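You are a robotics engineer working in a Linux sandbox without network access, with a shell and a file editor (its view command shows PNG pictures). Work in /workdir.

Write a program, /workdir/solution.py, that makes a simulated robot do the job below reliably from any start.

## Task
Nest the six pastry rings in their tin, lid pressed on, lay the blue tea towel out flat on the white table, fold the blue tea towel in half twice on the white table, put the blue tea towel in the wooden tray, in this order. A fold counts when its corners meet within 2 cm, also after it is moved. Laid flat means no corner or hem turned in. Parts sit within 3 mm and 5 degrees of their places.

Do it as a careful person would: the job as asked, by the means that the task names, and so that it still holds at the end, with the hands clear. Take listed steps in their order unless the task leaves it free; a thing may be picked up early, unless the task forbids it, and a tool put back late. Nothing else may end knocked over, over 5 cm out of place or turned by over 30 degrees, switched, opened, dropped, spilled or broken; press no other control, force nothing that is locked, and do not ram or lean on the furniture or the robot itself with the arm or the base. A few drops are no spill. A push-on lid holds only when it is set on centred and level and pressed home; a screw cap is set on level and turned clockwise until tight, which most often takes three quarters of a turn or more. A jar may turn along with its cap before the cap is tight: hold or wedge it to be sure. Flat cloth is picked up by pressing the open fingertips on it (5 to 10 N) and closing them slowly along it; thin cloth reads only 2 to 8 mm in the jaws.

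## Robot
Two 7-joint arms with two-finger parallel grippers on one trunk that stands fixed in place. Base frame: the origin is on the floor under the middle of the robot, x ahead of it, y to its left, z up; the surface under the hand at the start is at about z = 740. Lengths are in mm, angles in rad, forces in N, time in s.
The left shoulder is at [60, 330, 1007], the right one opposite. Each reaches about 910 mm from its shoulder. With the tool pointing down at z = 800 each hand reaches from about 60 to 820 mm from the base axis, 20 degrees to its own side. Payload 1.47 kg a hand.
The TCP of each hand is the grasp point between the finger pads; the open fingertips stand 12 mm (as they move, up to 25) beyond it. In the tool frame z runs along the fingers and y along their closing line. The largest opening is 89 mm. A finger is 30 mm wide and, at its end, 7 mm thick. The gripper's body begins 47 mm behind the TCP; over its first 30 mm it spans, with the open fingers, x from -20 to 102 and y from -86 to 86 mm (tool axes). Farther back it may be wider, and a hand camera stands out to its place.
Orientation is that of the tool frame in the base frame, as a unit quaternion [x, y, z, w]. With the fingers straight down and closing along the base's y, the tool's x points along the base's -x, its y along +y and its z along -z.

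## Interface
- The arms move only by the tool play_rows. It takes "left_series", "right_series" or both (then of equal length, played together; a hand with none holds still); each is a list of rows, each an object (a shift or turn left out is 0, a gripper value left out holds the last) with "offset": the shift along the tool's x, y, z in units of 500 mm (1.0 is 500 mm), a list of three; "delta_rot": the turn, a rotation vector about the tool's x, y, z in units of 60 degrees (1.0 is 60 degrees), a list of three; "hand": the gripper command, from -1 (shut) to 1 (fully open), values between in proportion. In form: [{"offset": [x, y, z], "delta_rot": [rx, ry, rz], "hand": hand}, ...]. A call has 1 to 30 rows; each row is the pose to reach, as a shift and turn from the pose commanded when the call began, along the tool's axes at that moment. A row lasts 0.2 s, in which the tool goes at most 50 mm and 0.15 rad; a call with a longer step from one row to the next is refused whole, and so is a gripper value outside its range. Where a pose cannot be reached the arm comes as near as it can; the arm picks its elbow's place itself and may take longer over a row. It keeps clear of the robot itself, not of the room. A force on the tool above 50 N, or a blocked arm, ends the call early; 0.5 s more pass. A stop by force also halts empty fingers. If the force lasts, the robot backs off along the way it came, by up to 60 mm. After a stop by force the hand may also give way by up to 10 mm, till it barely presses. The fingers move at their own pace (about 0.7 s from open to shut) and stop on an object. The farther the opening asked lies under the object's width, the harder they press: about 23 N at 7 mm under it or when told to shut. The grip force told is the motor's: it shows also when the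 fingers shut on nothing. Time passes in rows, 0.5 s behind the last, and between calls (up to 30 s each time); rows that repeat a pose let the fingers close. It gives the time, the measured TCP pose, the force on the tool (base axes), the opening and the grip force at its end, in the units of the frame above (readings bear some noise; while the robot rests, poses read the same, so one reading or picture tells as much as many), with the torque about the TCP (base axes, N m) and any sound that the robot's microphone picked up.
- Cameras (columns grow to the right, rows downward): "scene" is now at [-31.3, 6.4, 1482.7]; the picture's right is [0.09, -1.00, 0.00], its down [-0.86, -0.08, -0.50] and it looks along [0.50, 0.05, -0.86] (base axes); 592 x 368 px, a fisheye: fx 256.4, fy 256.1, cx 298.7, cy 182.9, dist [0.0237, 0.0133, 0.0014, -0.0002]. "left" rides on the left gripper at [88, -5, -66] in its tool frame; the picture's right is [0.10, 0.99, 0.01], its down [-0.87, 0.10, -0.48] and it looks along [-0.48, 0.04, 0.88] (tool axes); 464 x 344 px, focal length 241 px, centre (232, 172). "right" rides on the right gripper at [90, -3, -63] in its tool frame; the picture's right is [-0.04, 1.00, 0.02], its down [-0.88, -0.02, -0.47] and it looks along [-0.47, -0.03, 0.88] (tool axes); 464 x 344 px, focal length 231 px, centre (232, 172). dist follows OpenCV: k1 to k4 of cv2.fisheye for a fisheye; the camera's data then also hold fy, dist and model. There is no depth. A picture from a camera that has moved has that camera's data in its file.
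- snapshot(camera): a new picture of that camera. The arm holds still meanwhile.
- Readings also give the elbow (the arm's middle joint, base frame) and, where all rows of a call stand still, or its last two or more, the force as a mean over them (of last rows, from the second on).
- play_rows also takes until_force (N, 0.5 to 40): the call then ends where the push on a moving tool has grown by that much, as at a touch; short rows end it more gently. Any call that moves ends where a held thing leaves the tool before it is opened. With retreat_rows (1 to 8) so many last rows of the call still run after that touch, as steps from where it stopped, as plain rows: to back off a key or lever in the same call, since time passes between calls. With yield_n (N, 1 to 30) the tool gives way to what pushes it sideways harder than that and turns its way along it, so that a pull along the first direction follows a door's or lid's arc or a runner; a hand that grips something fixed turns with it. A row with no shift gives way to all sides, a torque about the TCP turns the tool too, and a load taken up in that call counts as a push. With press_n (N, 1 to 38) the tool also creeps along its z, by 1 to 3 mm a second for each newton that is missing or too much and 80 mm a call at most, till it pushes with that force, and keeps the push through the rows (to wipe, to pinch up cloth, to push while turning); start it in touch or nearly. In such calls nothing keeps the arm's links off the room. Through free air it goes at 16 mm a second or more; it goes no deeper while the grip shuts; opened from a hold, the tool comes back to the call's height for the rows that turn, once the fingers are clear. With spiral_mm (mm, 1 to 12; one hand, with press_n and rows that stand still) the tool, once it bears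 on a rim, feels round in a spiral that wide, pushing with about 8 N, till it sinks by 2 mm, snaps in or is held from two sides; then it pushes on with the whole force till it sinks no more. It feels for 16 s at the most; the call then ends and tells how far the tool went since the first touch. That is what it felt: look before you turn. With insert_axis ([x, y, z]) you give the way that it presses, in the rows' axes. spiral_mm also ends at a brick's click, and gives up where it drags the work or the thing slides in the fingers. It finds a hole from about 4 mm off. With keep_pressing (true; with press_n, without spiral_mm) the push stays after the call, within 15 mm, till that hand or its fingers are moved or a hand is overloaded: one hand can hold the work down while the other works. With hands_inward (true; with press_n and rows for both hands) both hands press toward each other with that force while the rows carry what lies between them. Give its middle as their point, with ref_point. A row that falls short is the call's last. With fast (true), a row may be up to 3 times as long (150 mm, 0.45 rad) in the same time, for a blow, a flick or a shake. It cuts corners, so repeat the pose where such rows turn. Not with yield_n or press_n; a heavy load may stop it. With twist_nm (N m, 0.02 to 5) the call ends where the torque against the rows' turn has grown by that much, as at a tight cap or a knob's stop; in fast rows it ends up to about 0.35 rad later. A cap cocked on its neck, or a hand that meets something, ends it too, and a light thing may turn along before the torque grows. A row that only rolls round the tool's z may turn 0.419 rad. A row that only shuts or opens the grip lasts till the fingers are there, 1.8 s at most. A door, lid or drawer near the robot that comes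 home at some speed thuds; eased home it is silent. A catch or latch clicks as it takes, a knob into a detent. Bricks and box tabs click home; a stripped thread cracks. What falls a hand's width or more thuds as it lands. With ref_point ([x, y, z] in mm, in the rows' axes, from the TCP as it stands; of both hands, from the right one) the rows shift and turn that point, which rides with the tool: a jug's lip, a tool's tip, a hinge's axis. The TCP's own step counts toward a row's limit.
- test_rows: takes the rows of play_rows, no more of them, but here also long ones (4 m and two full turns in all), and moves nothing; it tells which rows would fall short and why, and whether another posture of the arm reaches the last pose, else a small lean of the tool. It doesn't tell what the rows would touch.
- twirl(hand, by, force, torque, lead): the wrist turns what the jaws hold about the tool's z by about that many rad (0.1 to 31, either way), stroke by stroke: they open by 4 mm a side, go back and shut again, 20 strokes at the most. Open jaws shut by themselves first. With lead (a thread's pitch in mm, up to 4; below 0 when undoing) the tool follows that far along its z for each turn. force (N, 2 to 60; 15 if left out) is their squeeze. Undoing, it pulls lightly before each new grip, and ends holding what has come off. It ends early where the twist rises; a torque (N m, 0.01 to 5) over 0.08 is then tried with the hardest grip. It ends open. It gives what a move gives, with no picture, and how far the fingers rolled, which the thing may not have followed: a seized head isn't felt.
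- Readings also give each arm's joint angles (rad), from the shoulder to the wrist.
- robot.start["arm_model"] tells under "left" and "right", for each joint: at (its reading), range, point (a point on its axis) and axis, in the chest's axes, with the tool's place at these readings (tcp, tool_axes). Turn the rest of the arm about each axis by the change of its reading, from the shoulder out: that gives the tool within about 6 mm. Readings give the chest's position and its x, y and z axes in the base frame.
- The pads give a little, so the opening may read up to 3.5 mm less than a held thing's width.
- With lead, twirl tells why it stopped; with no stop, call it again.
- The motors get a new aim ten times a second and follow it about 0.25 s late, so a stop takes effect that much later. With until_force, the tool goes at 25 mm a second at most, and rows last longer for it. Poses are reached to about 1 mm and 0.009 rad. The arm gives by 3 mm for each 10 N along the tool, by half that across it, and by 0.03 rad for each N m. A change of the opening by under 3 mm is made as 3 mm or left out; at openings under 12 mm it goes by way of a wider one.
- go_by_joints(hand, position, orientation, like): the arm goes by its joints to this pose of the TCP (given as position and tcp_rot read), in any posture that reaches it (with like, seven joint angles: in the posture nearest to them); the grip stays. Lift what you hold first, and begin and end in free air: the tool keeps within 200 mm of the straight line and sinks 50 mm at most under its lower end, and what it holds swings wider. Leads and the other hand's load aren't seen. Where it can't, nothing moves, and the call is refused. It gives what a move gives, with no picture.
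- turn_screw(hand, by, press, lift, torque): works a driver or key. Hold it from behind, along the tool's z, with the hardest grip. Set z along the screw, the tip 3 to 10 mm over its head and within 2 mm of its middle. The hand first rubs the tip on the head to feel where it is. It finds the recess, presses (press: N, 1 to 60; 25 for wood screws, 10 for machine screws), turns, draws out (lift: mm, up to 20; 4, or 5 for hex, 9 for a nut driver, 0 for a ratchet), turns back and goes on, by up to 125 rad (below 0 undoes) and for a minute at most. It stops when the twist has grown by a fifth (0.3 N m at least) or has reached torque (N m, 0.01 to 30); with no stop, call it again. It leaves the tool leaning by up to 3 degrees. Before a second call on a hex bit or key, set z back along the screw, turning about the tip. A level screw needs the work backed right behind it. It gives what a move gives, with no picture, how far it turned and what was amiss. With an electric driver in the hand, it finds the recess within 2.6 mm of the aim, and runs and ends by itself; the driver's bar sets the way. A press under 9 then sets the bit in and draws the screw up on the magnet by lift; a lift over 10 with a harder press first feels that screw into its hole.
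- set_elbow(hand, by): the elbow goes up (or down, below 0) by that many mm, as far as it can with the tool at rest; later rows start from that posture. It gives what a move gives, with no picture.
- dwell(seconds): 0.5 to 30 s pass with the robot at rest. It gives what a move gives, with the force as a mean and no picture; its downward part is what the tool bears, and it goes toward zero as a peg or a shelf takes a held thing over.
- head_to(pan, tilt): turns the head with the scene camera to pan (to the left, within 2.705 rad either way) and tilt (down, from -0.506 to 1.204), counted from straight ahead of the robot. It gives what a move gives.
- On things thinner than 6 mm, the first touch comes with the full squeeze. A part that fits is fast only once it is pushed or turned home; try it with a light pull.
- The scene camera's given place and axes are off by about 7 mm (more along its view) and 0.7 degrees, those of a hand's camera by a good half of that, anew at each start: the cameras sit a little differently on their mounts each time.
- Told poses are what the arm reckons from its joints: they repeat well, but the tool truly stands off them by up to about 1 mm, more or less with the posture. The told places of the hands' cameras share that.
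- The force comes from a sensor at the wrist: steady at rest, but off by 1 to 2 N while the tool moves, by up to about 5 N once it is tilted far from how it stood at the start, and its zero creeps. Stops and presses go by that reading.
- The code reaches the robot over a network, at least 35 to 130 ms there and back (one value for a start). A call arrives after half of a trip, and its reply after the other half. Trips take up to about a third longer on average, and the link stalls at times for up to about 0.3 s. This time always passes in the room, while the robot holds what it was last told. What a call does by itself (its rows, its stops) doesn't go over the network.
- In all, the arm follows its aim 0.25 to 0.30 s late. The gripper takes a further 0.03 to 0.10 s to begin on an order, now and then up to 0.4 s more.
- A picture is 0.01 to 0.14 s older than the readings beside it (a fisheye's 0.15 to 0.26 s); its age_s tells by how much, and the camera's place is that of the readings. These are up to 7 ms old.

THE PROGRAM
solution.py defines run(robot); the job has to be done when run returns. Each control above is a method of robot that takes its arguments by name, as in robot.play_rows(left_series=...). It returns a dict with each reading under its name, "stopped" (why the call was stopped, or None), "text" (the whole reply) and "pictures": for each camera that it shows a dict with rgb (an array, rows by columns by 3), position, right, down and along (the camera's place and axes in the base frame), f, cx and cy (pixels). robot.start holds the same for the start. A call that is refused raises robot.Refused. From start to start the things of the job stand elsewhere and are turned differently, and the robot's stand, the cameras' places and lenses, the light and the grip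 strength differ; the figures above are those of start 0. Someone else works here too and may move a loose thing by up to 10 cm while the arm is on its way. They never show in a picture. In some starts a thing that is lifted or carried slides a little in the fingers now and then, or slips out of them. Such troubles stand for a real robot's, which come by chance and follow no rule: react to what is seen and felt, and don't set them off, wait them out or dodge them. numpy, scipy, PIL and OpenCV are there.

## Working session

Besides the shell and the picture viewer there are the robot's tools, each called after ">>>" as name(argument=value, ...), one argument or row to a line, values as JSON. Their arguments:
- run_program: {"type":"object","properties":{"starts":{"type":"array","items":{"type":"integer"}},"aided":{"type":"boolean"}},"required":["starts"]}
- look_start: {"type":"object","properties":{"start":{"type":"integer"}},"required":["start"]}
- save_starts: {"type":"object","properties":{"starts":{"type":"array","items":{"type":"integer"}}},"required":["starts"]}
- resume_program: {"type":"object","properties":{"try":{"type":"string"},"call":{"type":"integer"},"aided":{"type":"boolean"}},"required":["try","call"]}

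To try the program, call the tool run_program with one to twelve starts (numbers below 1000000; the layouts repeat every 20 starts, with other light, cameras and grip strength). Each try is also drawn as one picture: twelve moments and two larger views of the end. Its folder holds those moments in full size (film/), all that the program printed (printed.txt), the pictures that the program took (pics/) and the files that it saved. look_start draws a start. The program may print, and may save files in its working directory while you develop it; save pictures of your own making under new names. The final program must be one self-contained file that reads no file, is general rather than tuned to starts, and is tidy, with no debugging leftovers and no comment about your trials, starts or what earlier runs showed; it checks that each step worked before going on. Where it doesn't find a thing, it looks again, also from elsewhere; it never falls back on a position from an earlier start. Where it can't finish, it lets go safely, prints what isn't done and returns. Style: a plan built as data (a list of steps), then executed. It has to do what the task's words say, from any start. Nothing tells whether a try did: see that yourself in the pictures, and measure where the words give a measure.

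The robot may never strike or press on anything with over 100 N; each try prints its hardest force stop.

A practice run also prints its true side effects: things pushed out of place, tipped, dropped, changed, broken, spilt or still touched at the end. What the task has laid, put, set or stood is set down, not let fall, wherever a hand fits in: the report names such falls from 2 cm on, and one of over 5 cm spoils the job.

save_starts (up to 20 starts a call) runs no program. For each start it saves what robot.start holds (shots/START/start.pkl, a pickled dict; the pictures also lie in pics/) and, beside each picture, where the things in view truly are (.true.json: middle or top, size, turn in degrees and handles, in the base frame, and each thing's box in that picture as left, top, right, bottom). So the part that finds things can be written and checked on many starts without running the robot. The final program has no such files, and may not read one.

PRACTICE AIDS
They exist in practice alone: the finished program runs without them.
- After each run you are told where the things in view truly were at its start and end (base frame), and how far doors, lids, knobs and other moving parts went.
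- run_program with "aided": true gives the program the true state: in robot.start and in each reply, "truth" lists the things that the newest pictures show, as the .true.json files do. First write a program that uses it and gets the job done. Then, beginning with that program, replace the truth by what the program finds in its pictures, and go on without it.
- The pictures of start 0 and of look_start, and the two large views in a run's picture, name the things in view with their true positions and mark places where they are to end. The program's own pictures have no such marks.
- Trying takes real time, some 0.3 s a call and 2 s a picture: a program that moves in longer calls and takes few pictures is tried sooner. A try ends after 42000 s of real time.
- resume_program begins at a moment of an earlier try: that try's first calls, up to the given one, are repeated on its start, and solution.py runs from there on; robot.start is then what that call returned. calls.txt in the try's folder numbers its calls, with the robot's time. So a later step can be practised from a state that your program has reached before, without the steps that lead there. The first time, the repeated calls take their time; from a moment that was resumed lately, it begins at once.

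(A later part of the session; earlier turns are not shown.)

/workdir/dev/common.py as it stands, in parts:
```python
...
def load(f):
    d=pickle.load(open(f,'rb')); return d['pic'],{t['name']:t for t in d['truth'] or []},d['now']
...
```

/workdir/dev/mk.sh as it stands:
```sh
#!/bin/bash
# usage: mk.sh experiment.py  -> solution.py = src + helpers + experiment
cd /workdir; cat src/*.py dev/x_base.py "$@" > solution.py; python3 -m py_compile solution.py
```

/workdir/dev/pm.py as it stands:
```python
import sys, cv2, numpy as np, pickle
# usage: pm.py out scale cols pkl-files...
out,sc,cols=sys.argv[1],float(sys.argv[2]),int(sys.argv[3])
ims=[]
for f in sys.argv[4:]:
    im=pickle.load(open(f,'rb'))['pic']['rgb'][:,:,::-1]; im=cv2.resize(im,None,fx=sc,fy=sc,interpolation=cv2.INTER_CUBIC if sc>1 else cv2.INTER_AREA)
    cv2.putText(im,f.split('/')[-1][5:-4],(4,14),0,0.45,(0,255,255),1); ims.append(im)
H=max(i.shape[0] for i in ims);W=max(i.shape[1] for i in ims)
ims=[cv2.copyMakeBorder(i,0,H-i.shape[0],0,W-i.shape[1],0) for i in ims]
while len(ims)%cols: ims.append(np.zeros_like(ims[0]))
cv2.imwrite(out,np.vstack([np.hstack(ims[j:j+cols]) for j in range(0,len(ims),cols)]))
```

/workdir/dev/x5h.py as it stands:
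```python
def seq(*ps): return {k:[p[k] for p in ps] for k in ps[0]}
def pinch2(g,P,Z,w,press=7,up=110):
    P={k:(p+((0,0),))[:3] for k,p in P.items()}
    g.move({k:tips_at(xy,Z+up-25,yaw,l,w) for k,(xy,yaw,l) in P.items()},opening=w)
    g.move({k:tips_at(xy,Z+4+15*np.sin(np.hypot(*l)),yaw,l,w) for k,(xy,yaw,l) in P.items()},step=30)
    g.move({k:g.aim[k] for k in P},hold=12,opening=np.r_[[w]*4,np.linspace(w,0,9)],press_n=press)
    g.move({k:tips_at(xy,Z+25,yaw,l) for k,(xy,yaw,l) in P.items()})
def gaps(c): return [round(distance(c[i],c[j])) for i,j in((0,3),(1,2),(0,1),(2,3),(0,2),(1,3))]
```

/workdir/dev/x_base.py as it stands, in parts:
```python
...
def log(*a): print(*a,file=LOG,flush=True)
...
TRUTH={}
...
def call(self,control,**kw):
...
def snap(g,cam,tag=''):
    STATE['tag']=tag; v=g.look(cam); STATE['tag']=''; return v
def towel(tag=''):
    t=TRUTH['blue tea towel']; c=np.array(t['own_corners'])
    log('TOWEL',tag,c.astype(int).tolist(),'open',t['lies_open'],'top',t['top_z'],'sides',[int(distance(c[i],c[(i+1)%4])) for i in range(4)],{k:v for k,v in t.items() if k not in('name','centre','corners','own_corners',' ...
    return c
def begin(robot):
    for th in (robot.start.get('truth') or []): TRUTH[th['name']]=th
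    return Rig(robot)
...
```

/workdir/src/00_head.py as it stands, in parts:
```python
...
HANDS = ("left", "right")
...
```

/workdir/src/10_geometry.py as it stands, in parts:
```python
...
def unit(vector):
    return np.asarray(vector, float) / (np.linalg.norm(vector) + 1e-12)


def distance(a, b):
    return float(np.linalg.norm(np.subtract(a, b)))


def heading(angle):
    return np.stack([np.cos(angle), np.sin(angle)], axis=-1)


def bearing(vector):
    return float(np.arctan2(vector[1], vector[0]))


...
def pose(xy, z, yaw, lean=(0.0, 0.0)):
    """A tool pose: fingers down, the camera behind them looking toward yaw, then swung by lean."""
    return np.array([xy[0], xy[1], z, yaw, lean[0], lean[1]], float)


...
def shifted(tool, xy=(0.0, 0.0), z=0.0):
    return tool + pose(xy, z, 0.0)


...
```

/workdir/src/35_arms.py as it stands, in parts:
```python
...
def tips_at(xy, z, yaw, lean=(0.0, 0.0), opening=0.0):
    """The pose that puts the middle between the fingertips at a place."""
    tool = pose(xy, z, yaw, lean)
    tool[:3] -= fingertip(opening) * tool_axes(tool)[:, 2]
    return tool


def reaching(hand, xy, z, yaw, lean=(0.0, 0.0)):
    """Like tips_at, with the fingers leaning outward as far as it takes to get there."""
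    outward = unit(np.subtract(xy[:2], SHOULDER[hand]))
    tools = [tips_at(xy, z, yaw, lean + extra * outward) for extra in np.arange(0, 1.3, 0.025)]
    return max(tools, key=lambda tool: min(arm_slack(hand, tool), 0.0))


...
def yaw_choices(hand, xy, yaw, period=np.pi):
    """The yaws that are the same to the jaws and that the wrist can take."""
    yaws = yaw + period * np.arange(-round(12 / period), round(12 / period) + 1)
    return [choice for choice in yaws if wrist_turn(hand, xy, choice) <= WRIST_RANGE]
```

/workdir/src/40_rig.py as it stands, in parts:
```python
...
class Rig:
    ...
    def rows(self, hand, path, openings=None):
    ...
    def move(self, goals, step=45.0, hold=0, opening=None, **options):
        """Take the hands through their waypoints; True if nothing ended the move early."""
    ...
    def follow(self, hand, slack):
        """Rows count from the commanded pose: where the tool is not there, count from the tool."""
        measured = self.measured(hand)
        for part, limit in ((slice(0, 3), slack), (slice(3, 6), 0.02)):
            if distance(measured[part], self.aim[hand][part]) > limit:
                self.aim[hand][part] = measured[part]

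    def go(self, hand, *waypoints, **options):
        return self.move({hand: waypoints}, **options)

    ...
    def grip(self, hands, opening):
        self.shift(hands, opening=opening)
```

View /workdir/view/a.png

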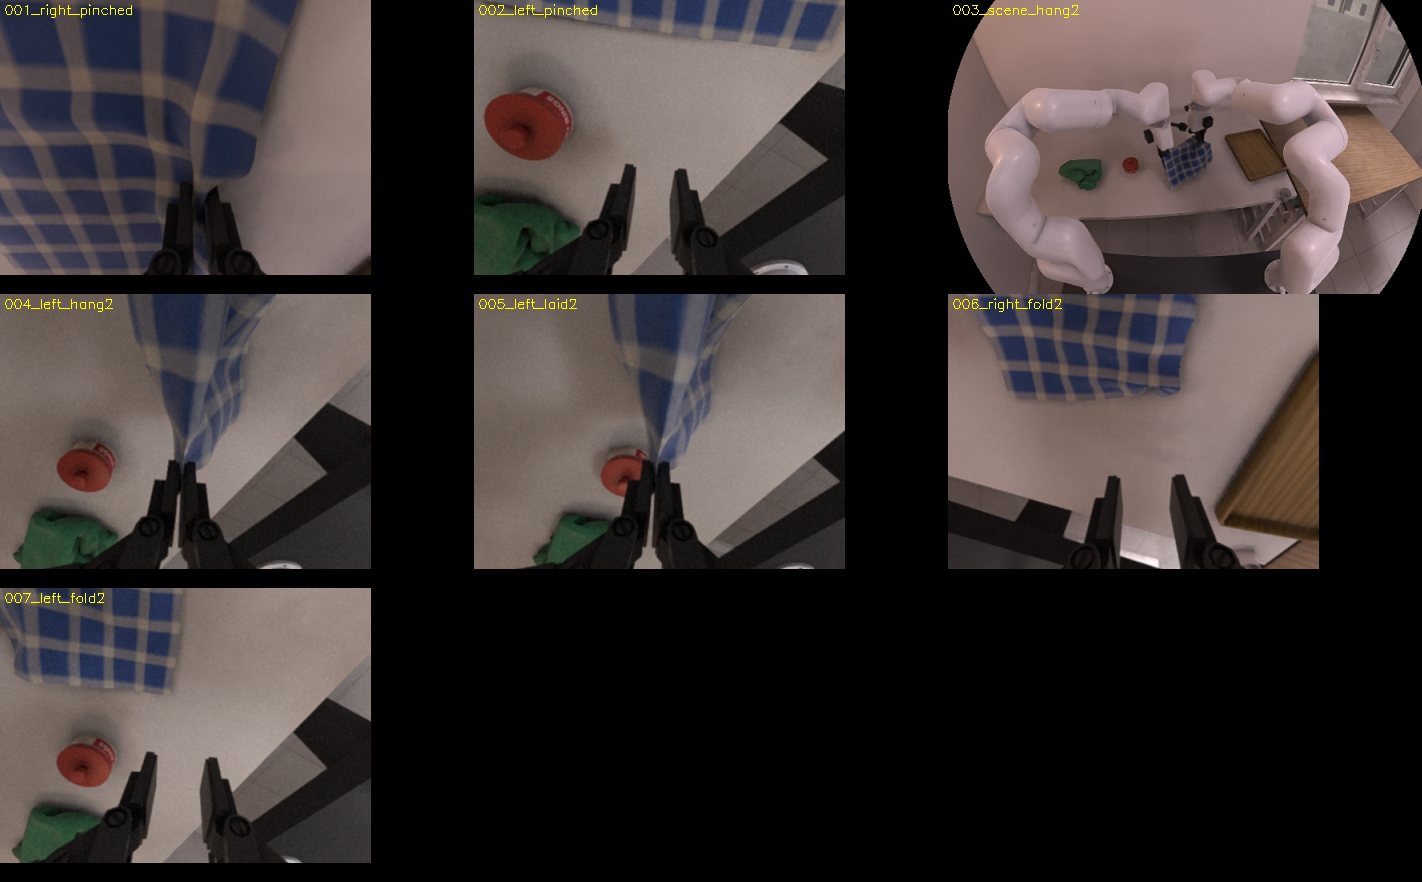

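```bash
cd /workdir && sed -n '1,11p' dev/x11.py > dev/x11h.py && cat > dev/x12.py <<'EOF'
def run(robot):
    g=begin(robot); Z=740
    a=0.53335; v=heading(a); u=heading(a-np.pi/2); log(g.aim)
    L=g.aim['left'][:2].copy(); R=g.aim['right'][:2].copy(); YL=g.aim['left'][3]; YR=g.aim['right'][3]
    g.move({'left':shifted(g.aim['left'],-u*15),'right':shifted(g.aim['right'],u*15)},step=2,until_force=1.0)
    L=g.aim['left'][:2].copy(); R=g.aim['right'][:2].copy(); log('span',distance(L,R)); snap(g,'scene'); log(gaps(towel('taut')))
    def both(d,h,lean=0.0,lr=None): return {'left':reaching('left',L+v*(d-60)+u*2,Z+h,YL,v*lean+u*.1),'right':reaching('right',R+v*(d-60)-u*2,Z+h,YR,v*(lean if lr is None else lr)-u*.1)}
    g.move(seq(*[both(*q) for q in((120,160,0),(120,140,0),(100,115,0),(20,50,0.3),(-30,28,0.6),(-70,24,0.6))]),step=20); snap(g,'left','laid2'); snap(g,'right','laid2'); log(gaps(towel('laid2')))
    g.grip(HANDS,30); g.move(seq(both(-100,60,0.6),both(0,160))); snap(g,'right','fold2'); snap(g,'left','fold2'); c=towel('fold2'); log(gaps(c)); log(TRUTH['blue tea towel'])
EOF
sed -i '$d' dev/x11h.py; tail -2 dev/x11h.py; dev/mk.sh dev/x5h.py dev/x11h.py dev/x12.py
```

```text
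    g.go(h,tips_at(inner,Z+25,yaw))
    return inner
```

>>> resume_program(
  try="018_start0",
  call=322,
  aided=true,
)

```text
start 0: the program ran to its end; ended at 435 s after 9 calls; force stops 0; side effects: none; picture: runs/019_start0/film.png
truly, at the start (base frame, mm): smallest pastry ring middle [458.0, 148.0, 755.0], turned -138.0 degrees; very small pastry ring middle [397.0, -103.0, 755.0], turned -126.0 degrees; small pastry ring middle [386.0, 46.0, 755.0], turned -3.0 degrees; medium pastry ring middle [412.0, 328.0, 755.0], turned 118.0 degrees; large pastry ring middle [631.0, 111.0, 755.0], turned 9.0 degrees; largest pastry ring middle [502.0, -196.0, 755.0], turned -89.0 degrees; tin lid middle [428.0, 243.0, 754.0], turned -159.0 degrees; blue tea towel middle [645.0, -49.0, 764.0], its own corners [[736.0, 48.0, 741.0], [753.0, -44.0, 741.0], [528.0, -127.0, 741.0], [679.0, -43.0, 780.0]], 19% lying open; white table top [662.0, 359.0, 740.0], turned -84.0 degrees; linen tray top [658.0, -350.0, 746.0], turned -75.0 degrees; ring tin middle [581.0, 253.0, 759.0], turned -68.0 degrees; wooden tray middle [658.0, -350.0, 755.0], turned -75.0 degrees; green t-shirt middle [535.0, 528.0, 768.0], its own corners (two of the hem, then the upper outer ends) [[592.0, 475.0, 742.0], [501.0, 503.0, 741.0], [592.0, 593.0, 741.0], [580.0, 549.0, 777.0]], the middle of its top edge [569.0, 556.0, 769.0], 22% lying open
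truly, at the end (base frame, mm): largest pastry ring middle [400.0, -429.0, 755.0], turned -90.0 degrees; tin lid middle [574.0, 265.0, 784.0], turned -157.0 degrees; blue tea towel middle [506.0, -30.0, 751.0], its own corners [[639.0, -86.0, 741.0], [583.0, -126.0, 741.0], [576.0, -132.0, 741.0], [613.0, -89.0, 755.0]], 26% lying open; white table top [662.0, 359.0, 740.0], turned -84.0 degrees; linen tray top [658.0, -350.0, 746.0], turned -75.0 degrees; ring tin middle [574.0, 265.0, 759.0], turned -67.0 degrees; wooden tray middle [658.0, -350.0, 755.0], turned -75.0 degrees
```

```bash
cd /workdir && cut -c1-330 runs/019_start0/log.txt; python3 dev/pm.py view/a.png 0.8 3 runs/019_start0/snap_*.pkl
```

```text
{'left': array([ 5.15900000e+02,  9.57000000e+01,  9.24100000e+02,  2.10330043e+00,
       -7.44416377e-04,  2.72952671e-03]), 'right': array([ 6.03700000e+02, -5.38000000e+01,  9.24900000e+02, -2.60943931e+00,
        5.25792662e-04, -1.92923924e-03])}
  ! clearance -28 slack 76
  #1 play 8 {'until_force': 1.0} t=426 real 8.8 l changed by as much as was asked; the commanded pose now lies on the    ('l', [514.5, 99.2, 924.0], [0.8, -1.2, -0.6], 2.5) ('r', [604.6, -56.3, 924.7], [-0.2, 1.0, -0.6], 7.2)
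span 179.71716668142753
  #2 snap 1 scene
TOWEL taut [[628, -98, 780], [579, -107, 790], [583, -114, 790], [653, -80, 806]] open 0.15 top 916.0 sides [50, 8, 79, 40] {}
[40, 8, 51, 79, 49, 80]
  ! clearance -21 slack 19
  #3 play 20  t=431 real 34.9    ('l', [390.7, 26.1, 784.7], [0.2, -0.4, 0.0], 2.5) ('r', [482.2, -129.0, 783.9], [-0.7, 0.7, 1.0], 6.8)
  #4 snap 2 left
  #5 snap 3 right
TOWEL laid2 [[639, -87, 741], [582, -124, 741], [576, -131, 741], [614, -90, 755]] open 0.25 top 794.0 sides [67, 9, 57, 28] {}
[29, 9, 68, 58, 77, 49]
  ! clearance -9 slack 304
  #6 play 1  t=432 real 6.4    ('l', [390.7, 25.9, 784.5], [0.2, -0.4, -0.2], 29.5) ('r', [481.9, -129.3, 783.3], [-0.8, 0.6, 1.1], 29.9)
  ! clearance -9 slack 132
  #7 play 7  t=434 real 5.9    ('l', [463.1, 69.1, 925.0], [0.2, -0.1, -0.2], 29.5) ('r', [553.9, -87.3, 924.4], [0.3, -0.2, -0.1], 29.9)
  #8 snap 4 right
  #9 snap 5 left
TOWEL fold2 [[639, -86, 741], [583, -126, 741], [576, -132, 741], [613, -89, 755]] open 0.26 top 784.0 sides [68, 9, 58, 29] {}
[30, 9, 69, 58, 78, 50]
{'name': 'blue tea towel', 'centre': [506.0, -30.0, 751.0], 'corners': [[407.0, 42.0, 767.0], [463.0, -153.0, 742.0], [639.0, -86.0, 741.0], [535.0, 103.0, 749.0]], 'top_z': 784.0, 'own_corners': [[639.0, -86.0, 741.0], [583.0, -126.0, 741.0], [576.0, -132.0, 741.0], [613.0, -89.0, 755.0]], 'lies_open': 0.26}
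```

View /workdir/view/a.png

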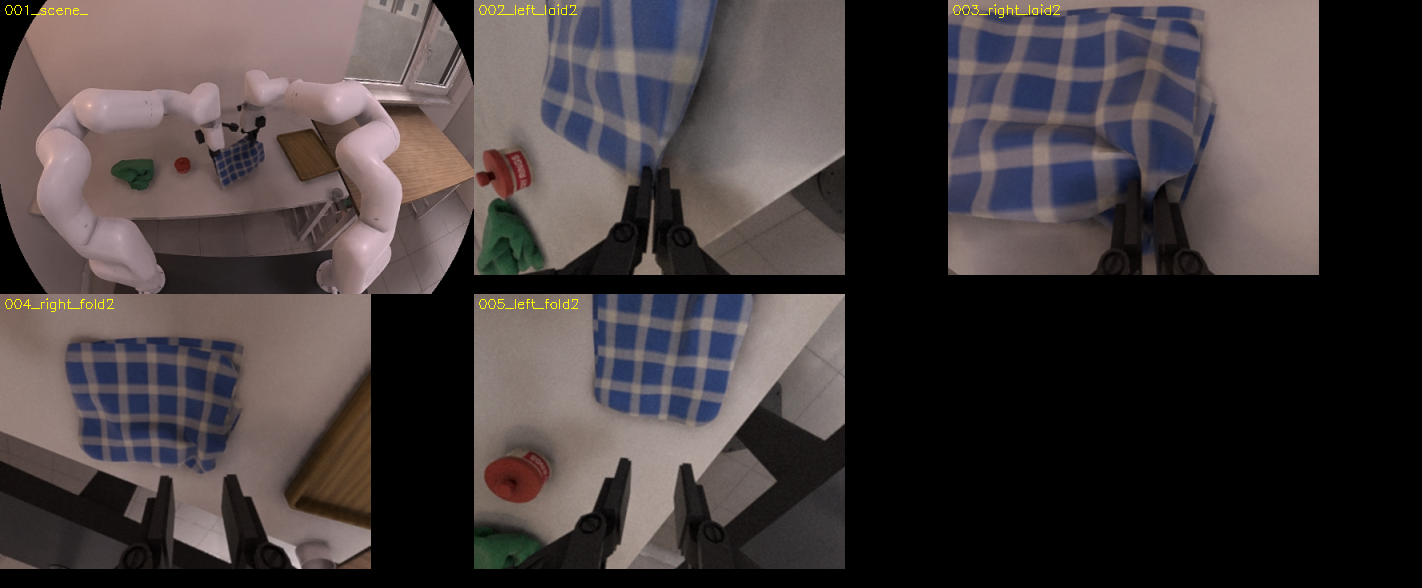

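```bash
cd /workdir && cat > dev/x13h.py <<'EOF'
def edge_pinch2(g,E,Z,w=40,out=6,press=7,up=70,n=9):
    """E: hand -> (edge point, inward, yaw)"""
    inner={h:e+i*(w-out) for h,(e,i,y) in E.items()}
    def P(o,z): return {h:tips_at(inner[h]-i*o/2,z,y,(0,0),w) for h,(e,i,y) in E.items()}
    g.move(P(w,Z+up),opening=w); g.move(P(w,Z+4),step=30)
    ops=np.r_[[w]*4,np.linspace(w,0,n)[1:],0,0]
    path=seq(*[P(o,Z+4) for o in ops])
    g.call('play_rows',**{h+'_series':g.rows(h,path[h],ops) for h in E},press_n=press)
    for h in E: g.aim[h]=path[h][-1]; g.follow(h,2.5)
    g.move({h:tips_at(inner[h],Z+20,E[h][2]) for h in E})
    return inner
def near_yaw(g,h,xy,yaw,period=2*np.pi): return min(yaw_choices(h,xy,yaw,period),key=lambda y:abs(y-g.aim[h][3]))
EOF
cat > dev/x13.py <<'EOF'
def run(robot):
    g=begin(robot); Z=740
    c=towel('fold1')[:,:2]; log(TRUTH['blue tea towel']['corners'])
    v=unit(c[0]+c[3]-c[1]-c[2]); a=bearing(v); u=heading(a-np.pi/2)
    M=min(np.array(TRUTH['blue tea towel']['corners'])[:,:2],key=lambda p:p@(u+v))
    E={'right':(c[1]-u*14,v,near_yaw(g,'right',c[1],a+np.pi/2)),'left':(M+u*16,v,near_yaw(g,'left',M,a-np.pi/2))}
    E['right']=(E['right'][0]+v*((c[2]-c[1])@v),)+E['right'][1:]; log(E)
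    g.move({'left':tips_at(M-u*90+v*60,Z+180,g.aim['left'][3]),'right':tips_at(c[1]+u*70,Z+180,g.aim['right'][3])})
    g.move({h:pose(g.aim[h],Z+170,E[h][2]) for h in E})
    I=edge_pinch2(g,E,Z,w=42); snap(g,'right','pinched'); snap(g,'left','pinched')
    T={'right':c[0]-u*14-v*36}; T['left']=I['left']+T['right']-I['right']
    def both(f,z,lean=0.0): return {h:reaching(h,I[h]+(T[h]-I[h])*f,Z+z,E[h][2],-v*lean) for h in HANDS}
    g.move(seq(both(0.2,70),both(0.5,115)),step=20); snap(g,'scene','top'); towel('top')
    g.move(seq(both(0.77,85),both(0.95,35),both(1,14)),step=20); snap(g,'right','laid2'); log(gaps(towel('laid2')))
    g.grip(HANDS,50); g.move(seq(both(1.02,60),both(0.9,150))); snap(g,'right','fold2'); snap(g,'left','fold2'); c=towel('fold2'); log(gaps(c)); log(TRUTH['blue tea towel'])
EOF
dev/mk.sh dev/x5h.py dev/x13h.py dev/x13.py
```

```text
(no output)
```

>>> resume_program(
  try="014_start0",
  call=307,
  aided=true,
)

```text
start 0: the program crashed; ended at 403 s after 0 calls; force stops 0; side effects: none; picture: runs/020_start0/film.png
truly, at the start (base frame, mm): smallest pastry ring middle [458.0, 148.0, 755.0], turned -138.0 degrees; very small pastry ring middle [397.0, -103.0, 755.0], turned -126.0 degrees; small pastry ring middle [386.0, 46.0, 755.0], turned -3.0 degrees; medium pastry ring middle [412.0, 328.0, 755.0], turned 118.0 degrees; large pastry ring middle [631.0, 111.0, 755.0], turned 9.0 degrees; largest pastry ring middle [502.0, -196.0, 755.0], turned -89.0 degrees; tin lid middle [428.0, 243.0, 754.0], turned -159.0 degrees; blue tea towel middle [645.0, -49.0, 764.0], its own corners [[736.0, 48.0, 741.0], [753.0, -44.0, 741.0], [528.0, -127.0, 741.0], [679.0, -43.0, 780.0]], 19% lying open; white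 table top [662.0, 359.0, 740.0], turned -84.0 degrees; linen tray top [658.0, -350.0, 746.0], turned -75.0 degrees; ring tin middle [581.0, 253.0, 759.0], turned -68.0 degrees; wooden tray middle [658.0, -350.0, 755.0], turned -75.0 degrees; green t-shirt middle [535.0, 528.0, 768.0], its own corners (two of the hem, then the upper outer ends) [[592.0, 475.0, 742.0], [501.0, 503.0, 741.0], [592.0, 593.0, 741.0], [580.0, 549.0, 777.0]], the middle of its top edge [569.0, 556.0, 769.0], 22% lying open
truly, at the end (base frame, mm): largest pastry ring middle [400.0, -429.0, 755.0], turned -90.0 degrees; tin lid middle [574.0, 265.0, 784.0], turned -157.0 degrees; blue tea towel middle [572.0, 7.0, 742.0], its own corners [[774.0, -4.0, 741.0], [488.0, -171.0, 742.0], [481.0, -175.0, 743.0], [759.0, -9.0, 754.0]], 52% lying open; white table top [662.0, 359.0, 740.0], turned -84.0 degrees; linen tray top [658.0, -350.0, 746.0], turned -75.0 degrees; ring tin middle [574.0, 265.0, 759.0], turned -67.0 degrees; wooden tray middle [658.0, -350.0, 755.0], turned -75.0 degrees
Traceback (most recent call last):
  File "solution.py", line 550, in run
    E={'right':(c[1]-u*14,v,near_yaw(g,'right',c[1],a+np.pi/2)),'left':(M+u*16,v,near_yaw(g,'left',M,a-np.pi/2))}
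                                                                                 ~~~~~~~~^^^^^^^^^^^^^^^^^^^^^^
  File "solution.py", line 544, in near_yaw
    def near_yaw(g,h,xy,yaw,period=2*np.pi): return min(yaw_choices(h,xy,yaw,period),key=lambda y:abs(y-g.aim[h][3]))
                                                    ~~~^^^^^^^^^^^^^^^^^^^^^^^^^^^^^^^^^^^^^^^^^^^^^^^^^^^^^^^^^^^^^^
ValueError: min() iterable argument is empty
```

```bash
cd /workdir && cut -c1-300 runs/020_start0/log.txt; python3 dev/pm.py view/a.png 0.8 3 runs/020_start0/snap_*.pkl
```

```text
TOWEL fold1 [[774, -4, 741], [488, -171, 742], [481, -175, 743], [759, -9, 754]] open 0.52 top 754.0 sides [331, 8, 323, 20] {}
[[366.0, 29.0, 741.0], [481.0, -175.0, 743.0], [774.0, -4.0, 741.0], [657.0, 193.0, 754.0]]Traceback (most recent call last):
  File "/workdir/dev/pm.py", line 6, in <module>
    im=pickle.load(open(f,'rb'))['pic']['rgb'][:,:,::-1]; im=cv2.resize(im,None,fx=sc,fy=sc,interpolation=cv2.INTER_CUBIC if sc>1 else cv2.INTER_AREA)
                   ~~~~^^^^^^^^
FileNotFoundError: [Errno 2] No such file or directory: 'runs/020_start0/snap_*.pkl'
```

View /workdir/view/a.png

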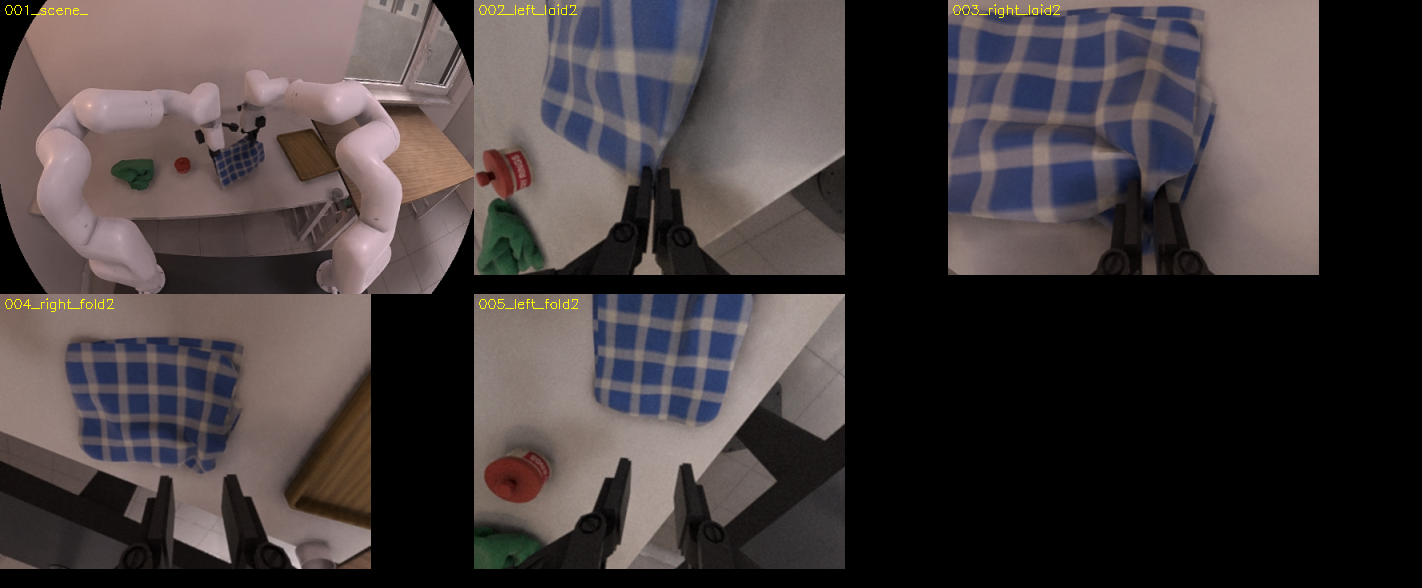

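```bash
cd /workdir && sed -i "s/near_yaw(g,'left',M,a-np.pi\/2)/near_yaw(g,'left',M,a+np.pi\/2)/" dev/x13.py && dev/mk.sh dev/x5h.py dev/x13h.py dev/x13.py; python3 -c "
import pickle
s=pickle.load(open('shots/0/start.pkl','rb'))
print([j['range'] for j in s['arm_model']['left']['joints']] if 'joints' in s['arm_model']['left'] else s['arm_model']['left'])"
```

```text
{'at': [1.40516, -0.83636, -0.74421, 2.12005, -0.53041, 1.68686, -2.35672], 'range': [[-3.05433, 3.05433], [-2.02458, 2.05949], [-3.05433, 3.05433], [-0.05236, 3.15905], [-3.05433, 3.05433], [-1.65806, 3.10669], [-3.05433, 3.05433]], 'point': [[60.0, 330.0, 0.0], [60.0, 330.0, 0.0], [24.2, 544.5, 196.4], [63.5, 524.8, 225.0], [326.5, 317.7, 331.1], [326.5, 317.7, 331.1], [380.3, 264.0, 234.1]], 'axis': [[0.0, 0.0, -1.0], [0.9863, 0.1648, 0.0], [0.1223, -0.732, -0.6702], [0.6507, 0.5691, -0.5028], [-0.7031, 0.7016, -0.1157], [0.7064, 0.7078, -0.0003], [0.0003, 0.0002, 1.0]], 'slides': [False, False, False, False, False, False, False], 'tcp': [380.3, 264.0, 84.3], 'tool_axes': [[-1.0, -0.0004, 0.0003], [-0.0004, 1.0, -0.0002], [-0.0003, -0.0002, -1.0]]}
```

>>> resume_program(
  try="014_start0",
  call=307,
  aided=true,
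)

```text
start 0: the program ran to its end; ended at 426 s after 16 calls; force stops 0; side effects: none; picture: runs/021_start0/film.png
truly, at the start (base frame, mm): smallest pastry ring middle [458.0, 148.0, 755.0], turned -138.0 degrees; very small pastry ring middle [397.0, -103.0, 755.0], turned -126.0 degrees; small pastry ring middle [386.0, 46.0, 755.0], turned -3.0 degrees; medium pastry ring middle [412.0, 328.0, 755.0], turned 118.0 degrees; large pastry ring middle [631.0, 111.0, 755.0], turned 9.0 degrees; largest pastry ring middle [502.0, -196.0, 755.0], turned -89.0 degrees; tin lid middle [428.0, 243.0, 754.0], turned -159.0 degrees; blue tea towel middle [645.0, -49.0, 764.0], its own corners [[736.0, 48.0, 741.0], [753.0, -44.0, 741.0], [528.0, -127.0, 741.0], [679.0, -43.0, 780.0]], 19% lying open; white table top [662.0, 359.0, 740.0], turned -84.0 degrees; linen tray top [658.0, -350.0, 746.0], turned -75.0 degrees; ring tin middle [581.0, 253.0, 759.0], turned -68.0 degrees; wooden tray middle [658.0, -350.0, 755.0], turned -75.0 degrees; green t-shirt middle [535.0, 528.0, 768.0], its own corners (two of the hem, then the upper outer ends) [[592.0, 475.0, 742.0], [501.0, 503.0, 741.0], [592.0, 593.0, 741.0], [580.0, 549.0, 777.0]], the middle of its top edge [569.0, 556.0, 769.0], 22% lying open
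truly, at the end (base frame, mm): largest pastry ring middle [400.0, -429.0, 755.0], turned -90.0 degrees; tin lid middle [574.0, 265.0, 784.0], turned -157.0 degrees; blue tea towel middle [632.0, 53.0, 745.0], its own corners [[772.0, -5.0, 741.0], [511.0, -8.0, 752.0], [730.0, -30.0, 746.0], [757.0, -10.0, 754.0]], 30% lying open; white table top [662.0, 359.0, 740.0], turned -84.0 degrees; ring tin middle [574.0, 265.0, 759.0], turned -67.0 degrees; wooden tray middle [658.0, -350.0, 755.0], turned -75.0 degrees; green t-shirt middle [535.0, 528.0, 768.0], its own corners (two of the hem, then the upper outer ends) [[592.0, 475.0, 742.0], [501.0, 503.0, 741.0], [592.0, 593.0, 741.0], [580.0, 549.0, 777.0]], the middle of its top edge [569.0, 556.0, 769.0], 22% lying open
```

```bash
cd /workdir && cut -c1-300 runs/021_start0/log.txt; python3 dev/pm.py view/a.png 0.8 3 runs/021_start0/snap_*.pkl
```

```text
TOWEL fold1 [[774, -4, 741], [488, -171, 742], [481, -175, 743], [759, -9, 754]] open 0.52 top 754.0 sides [331, 8, 323, 20] {}
[[366.0, 29.0, 741.0], [481.0, -175.0, 743.0], [774.0, -4.0, 741.0], [657.0, 193.0, 754.0]]
{'right': (array([ 473.94032974, -163.043081  ]), array([0.86110885, 0.50842065]), np.float64(-4.179039275914155)), 'left': (array([374.13473037,  15.22225847]), array([0.86110885, 0.50842065]), np.float64(2.1041460312654316))}
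  #1 play 8  t=405 real 2.0    ('l', [371.5, 136.8, 944.5], [0.2, -0.1, -0.1], 23.8) ('r', [523.9, -231.3, 944.0], [0.3, 0.0, -0.3], 23.8)
  #2 play 13  t=408 real 2.9    ('l', [371.8, 136.6, 910.9], [0.2, -0.1, -0.2], 23.8) ('r', [523.9, -231.4, 909.6], [0.4, 0.0, -0.4], 23.8)
  #3 play 4  t=410 real 1.2    ('l', [386.6, 22.1, 834.3], [0.2, -0.1, 0.0], 41.8) ('r', [486.8, -154.9, 833.6], [0.4, 0.0, -0.3], 41.8)
  #4 play 3  t=411 real 2.0    ('l', [386.6, 22.0, 768.3], [-0.1, -0.4, -0.2], 41.8) ('r', [487.1, -155.5, 767.6], [0.4, 0.3, -0.1], 41.8)
  #5 play 14 {'press_n': 7} t=415 real 20.3    ('l', [404.8, 30.8, 766.8], [-0.7, -1.4, 5.3], 2.5) ('r', [506.4, -144.4, 767.0], [-1.7, -0.9, 7.6], 3.6)
  #6 play 1  t=416 real 8.8    ('l', [405.1, 35.5, 780.9], [1.1, -2.0, -0.2], 2.5) ('r', [505.2, -144.2, 780.5], [-0.6, 1.8, -0.2], 2.5)
  #7 snap 1 right
  #8 snap 2 left
  #9 play 9  t=419 real 17.8    ('l', [520.7, 101.6, 879.0], [0.5, -1.0, -0.3], 2.5) ('r', [620.2, -77.6, 879.7], [0.0, 0.8, -0.4], 2.5)
  #10 snap 3 scene
TOWEL top [[772, -5, 741], [471, -59, 752], [628, -91, 855], [757, -10, 754]] open 0.37 top 870.0 sides [306, 190, 182, 20] {}
  #11 play 10  t=422 real 19.0    ('l', [636.4, 168.1, 777.9], [0.4, -0.4, -0.1], 2.5) ('r', [732.2, -11.4, 778.7], [0.1, 0.4, 0.4], 2.5)
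  #12 snap 4 right
TOWEL laid2 [[772, -5, 741], [511, -8, 751], [743, -24, 754], [757, -11, 754]] open 0.29 top 772.0 sides [261, 232, 19, 20] {}
[21, 233, 261, 19, 37, 246]
  #13 play 1  t=423 real 7.4    ('l', [636.6, 168.5, 778.2], [0.4, -0.3, -0.3], 50.0) ('r', [731.9, -11.8, 778.7], [0.3, 0.4, -0.1], 49.7)
  #14 play 5  t=426 real 7.6    ('l', [613.6, 154.9, 914.3], [0.2, -0.4, -0.2], 50.0) ('r', [709.5, -25.2, 913.5], [0.1, 0.4, -0.3], 49.7)
  #15 snap 5 right
  #16 snap 6 left
TOWEL fold2 [[772, -5, 741], [511, -8, 752], [730, -30, 746], [757, -10, 754]] open 0.3 top 771.0 sides [261, 220, 34, 20] {}
[20, 220, 261, 35, 49, 246]
{'name': 'blue tea towel', 'centre': [632.0, 53.0, 745.0], 'corners': [[515.0, 121.0, 747.0], [630.0, -87.0, 754.0], [772.0, -5.0, 741.0], [660.0, 199.0, 745.0]], 'top_z': 771.0, 'own_corners': [[772.0, -5.0, 741.0], [511.0, -8.0, 752.0], [730.0, -30.0, 746.0], [757.0, -10.0, 754.0]], 'lies_open': 0
```

View /workdir/view/a.png

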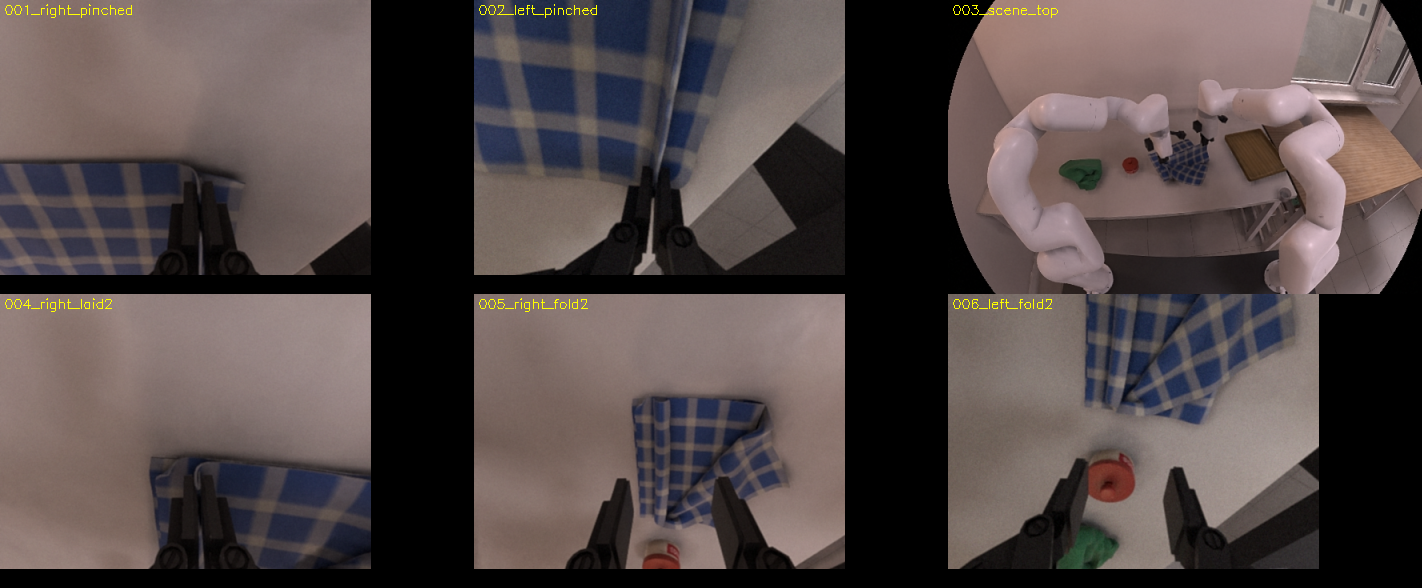

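```bash
cd /workdir && grep -v "snap\|clearance" runs/014_start0/log.txt | cut -c1-260 | tail -24; ls runs/014_start0/*.pkl; python3 dev/pm.py view/a.png 1.0 3 $(ls runs/014_start0/snap_*.pkl | tail -8 | grep -v scene)
```

```text
  #12 play 18  t=399 real 18.1    ('l', [636.1, 180.5, 778.9], [1.7, -0.7, 2.2], 2.5) ('r', [379.3, 33.1, 776.3], [0.6, 2.5, -1.7], 2.5)
TOWEL laid [[774, -4, 741], [488, -171, 742], [481, -175, 743], [760, -9, 754]] open 0.51 top 771.0 sides [331, 8, 324, 19] {}
[20, 8, 331, 325, 339, 317]
  #14 play 1  t=400 real 6.1    ('l', [636.5, 180.1, 780.6], [1.7, -2.3, 4.6], 22.7) ('r', [379.3, 32.9, 776.7], [0.4, 2.4, -1.6], 23.8)
  #15 play 6  t=402 real 4.0    ('l', [696.9, 74.3, 941.1], [0.0, -0.2, -0.2], 23.8) ('r', [441.3, -73.7, 944.0], [0.2, 0.2, -0.5], 23.8)
TOWEL fold1 [[774, -4, 741], [488, -171, 742], [481, -175, 743], [759, -9, 754]] open 0.52 top 754.0 sides [331, 8, 323, 20] {}
[20, 8, 331, 324, 339, 316]
  #18 play 9  t=406 real 1.9    ('l', [566.9, 179.1, 944.6], [0.1, -0.3, -0.1], 23.8) ('r', [566.8, -160.4, 943.5], [0.3, 0.2, -0.1], 23.8)
  #19 play 21  t=412 real 3.2    ('l', [481.4, 156.2, 883.7], [0.1, -0.2, -0.2], 23.8) ('r', [653.5, -136.5, 884.2], [0.2, 0.1, -0.5], 23.8)
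  #20 play 2  t=413 real 0.7    ('l', [516.9, 96.3, 846.1], [0.2, -0.1, -0.2], 55.4) ('r', [617.1, -75.9, 846.0], [0.3, 0.0, -0.4], 55.4)
  #21 play 3  t=414 real 2.1    ('l', [516.6, 96.0, 765.2], [0.1, -0.2, 0.1], 55.4) ('r', [618.3, -76.3, 765.3], [0.4, 0.1, 0.6], 55.4)
  #22 play 13 {'press_n': 7} t=424 real 45.5    ('l', [519.3, 95.6, 767.2], [1.2, 0.2, 7.0], 6.8) ('r', [619.7, -75.9, 767.6], [0.7, 0.5, 6.4], 2.5)
  #23 play 1  t=425 real 6.8    ('l', [513.3, 96.2, 783.7], [0.3, -0.3, -0.1], 4.0) ('r', [615.9, -77.5, 783.3], [0.3, 0.3, -0.2], 2.5)
  #26 play 9  t=428 real 10.2    ('l', [516.5, 94.1, 935.2], [0.3, -0.1, -0.3], 4.0) ('r', [616.6, -75.5, 934.7], [0.3, 0.2, -0.5], 2.5)
TOWEL hang2 [[647, -27, 741], [528, -51, 750], [617, -98, 761], [628, -82, 769]] open 0.12 top 926.0 sides [121, 101, 21, 64] {}
[65, 101, 122, 21, 80, 106]
  #28 play 23  t=434 real 24.6    ('l', [445.1, 52.5, 780.8], [0.2, -0.5, 0.0], 4.0) ('r', [545.4, -118.8, 780.7], [-0.6, 1.4, 0.7], 2.5)
TOWEL laid2 [[674, 8, 752], [570, -25, 743], [597, -98, 741], [683, -43, 750]] open 0.25 top 782.0 sides [109, 77, 102, 51] {}
[52, 78, 109, 102, 131, 115]
  #30 play 1  t=435 real 4.7    ('l', [445.4, 52.2, 781.3], [0.2, -0.4, -0.1], 28.1) ('r', [545.4, -118.7, 780.8], [-0.6, 1.0, 0.9], 27.7)
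  #31 play 7  t=438 real 3.0    ('l', [510.8, 103.7, 925.0], [0.1, -0.1, 0.0], 28.1) ('r', [622.9, -85.8, 924.5], [0.4, 0.3, -0.5], 27.7)
TOWEL fold2 [[675, 9, 752], [570, -25, 743], [599, -97, 741], [685, -41, 750]] open 0.25 top 782.0 sides [110, 77, 103, 51] {}
[51, 78, 111, 103, 131, 116]
{'name': 'blue tea towel', 'centre': [565.0, 23.0, 754.0], 'corners': [[437.0, 65.0, 761.0], [563.0, -134.0, 742.0], [685.0, -41.0, 750.0], [581.0, 148.0, 762.0]], 'top_z': 782.0, 'own_corners': [[675.0, 9.0, 752.0], [570.0, -25.0, 743.0], [599.0, -97.0, 741.0
runs/014_start0/snap_001_scene_.pkl
runs/014_start0/snap_002_left_pinched.pkl
runs/014_start0/snap_003_scene_hang.pkl
runs/014_start0/snap_004_scene_turned.pkl
runs/014_start0/snap_005_left_laid.pkl
runs/014_start0/snap_006_left_fold1.pkl
runs/014_start0/snap_007_right_fold1.pkl
runs/014_start0/snap_008_left_pinched.pkl
runs/014_start0/snap_009_right_pinched.pkl
runs/014_start0/snap_010_scene_hang2.pkl
runs/014_start0/snap_011_scene_laid2.pkl
runs/014_start0/snap_012_left_fold2.pkl
runs/014_start0/snap_013_right_fold2.pkl
```

View /workdir/view/a.png

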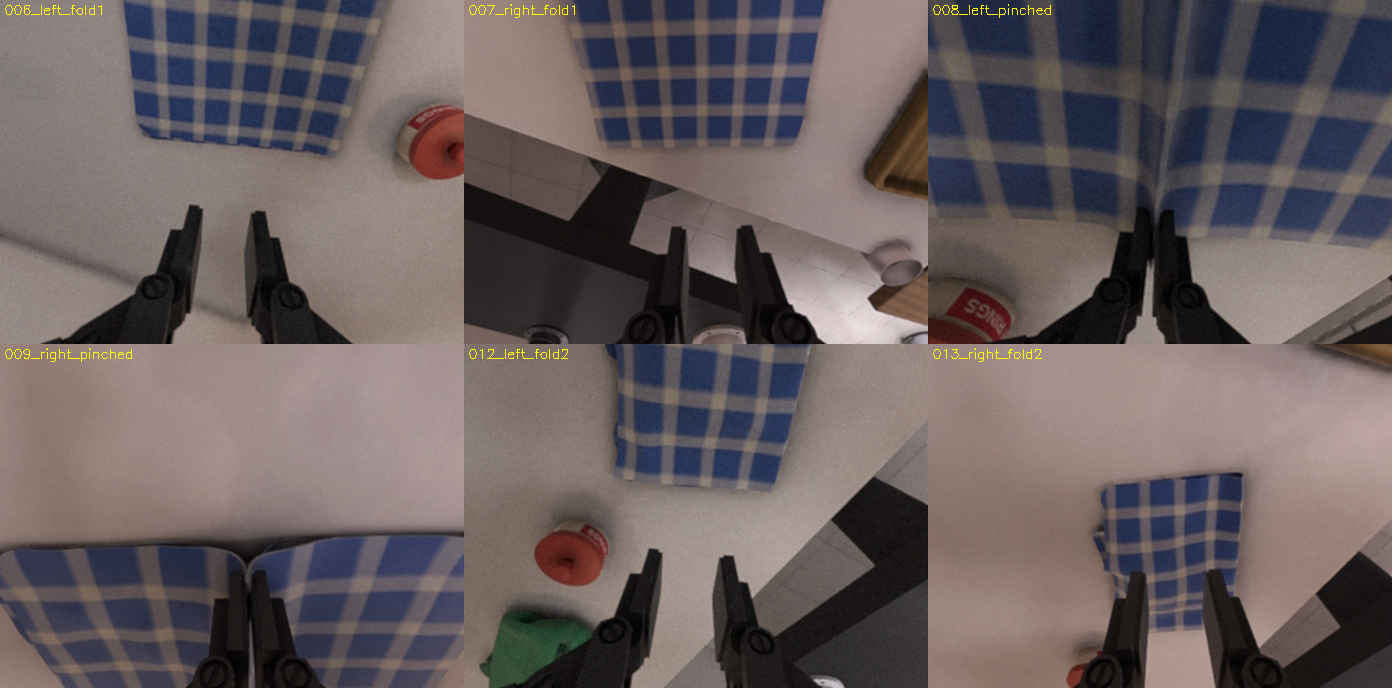

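```bash
cd /workdir && cat > dev/x14.py <<'EOF'
def run(robot):
    g=begin(robot); Z=740
    c=towel('fold2')[:,:2]; log(gaps(c)); K=np.array(TRUTH['blue tea towel']['corners'])[:,:2]
    S=c.mean(axis=0); O=max(K,key=lambda p:distance(p,S)); d=unit(S-O); a=bearing(d); log(O,S,a,distance(O,S))
    g.go('left',pose((400,380),Z+250,1.0))
    y=near_yaw(g,'right',O,a-np.pi/2); log(y,g.aim['right'])
    g.go('right',tips_at(O+d*22,Z+150,y)); snap(g,'right','over')
    pinch2(g,{'right':(O+d*22,y)},Z,56); snap(g,'right','pinched')
    g.go('right',tips_at(O+d*40,Z+120,y),tips_at(O+d*150,Z+310,y),step=25,hold=2); snap(g,'scene','hang'); log(gaps(towel('hang')))
    b=np.radians(50); e=heading(b); T=np.array([566,-459.])+e*20; y+=b-a
    def P(s,h,l=0): return reaching('right',T+e*s,Z+6+h,y,e*l)
    g.go('right',P(265,310),step=25,hold=3); snap(g,'scene','over'); log(gaps(towel('over')))
    g.go('right',P(265,245),P(235,205),P(100,75,0.2),P(30,35,0.3),P(5,22,0.3),step=20); snap(g,'right','laid'); log(gaps(towel('laid')))
    g.grip(['right'],30); g.go('right',P(0,70,0.2),tips_at((600,-330),Z+200,-0.3)); snap(g,'right','end'); log(gaps(towel('end'))); log(TRUTH['blue tea towel'])
EOF
dev/mk.sh dev/x5h.py dev/x13h.py dev/x14.py
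```

```text
(no output)
```

>>> resume_program(
  try="015_start0",
  call=333,
  aided=true,
)

```text
start 0: the program ran to its end; ended at 489 s after 17 calls; force stops 0; side effects: none; picture: runs/022_start0/film.png
truly, at the start (base frame, mm): smallest pastry ring middle [458.0, 148.0, 755.0], turned -138.0 degrees; very small pastry ring middle [397.0, -103.0, 755.0], turned -126.0 degrees; small pastry ring middle [386.0, 46.0, 755.0], turned -3.0 degrees; medium pastry ring middle [412.0, 328.0, 755.0], turned 118.0 degrees; large pastry ring middle [631.0, 111.0, 755.0], turned 9.0 degrees; largest pastry ring middle [502.0, -196.0, 755.0], turned -89.0 degrees; tin lid middle [428.0, 243.0, 754.0], turned -159.0 degrees; blue tea towel middle [645.0, -49.0, 764.0], its own corners [[736.0, 48.0, 741.0], [753.0, -44.0, 741.0], [528.0, -127.0, 741.0], [679.0, -43.0, 780.0]], 19% lying open; white table top [662.0, 359.0, 740.0], turned -84.0 degrees; linen tray top [658.0, -350.0, 746.0], turned -75.0 degrees; ring tin middle [581.0, 253.0, 759.0], turned -68.0 degrees; wooden tray middle [658.0, -350.0, 755.0], turned -75.0 degrees; green t-shirt middle [535.0, 528.0, 768.0], its own corners (two of the hem, then the upper outer ends) [[592.0, 475.0, 742.0], [501.0, 503.0, 741.0], [592.0, 593.0, 741.0], [580.0, 549.0, 777.0]], the middle of its top edge [569.0, 556.0, 769.0], 22% lying open
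truly, at the end (base frame, mm): largest pastry ring middle [400.0, -429.0, 755.0], turned -90.0 degrees; tin lid middle [574.0, 265.0, 784.0], turned -157.0 degrees; blue tea towel middle [635.0, -350.0, 759.0], its own corners [[681.0, -239.0, 749.0], [684.0, -255.0, 747.0], [720.0, -282.0, 748.0], [708.0, -244.0, 764.0]], 24% lying open; white table top [662.0, 359.0, 740.0], turned -84.0 degrees; linen tray top [658.0, -350.0, 746.0], turned -75.0 degrees; wooden tray middle [658.0, -350.0, 755.0], turned -75.0 degrees; green t-shirt middle [535.0, 528.0, 768.0], its own corners (two of the hem, then the upper outer ends) [[592.0, 475.0, 742.0], [501.0, 503.0, 741.0], [592.0, 593.0, 741.0], [580.0, 549.0, 777.0]], the middle of its top edge [569.0, 556.0, 769.0], 22% lying open; ring tin middle [574.0, 265.0, 759.0], turned -67.0 degrees
```

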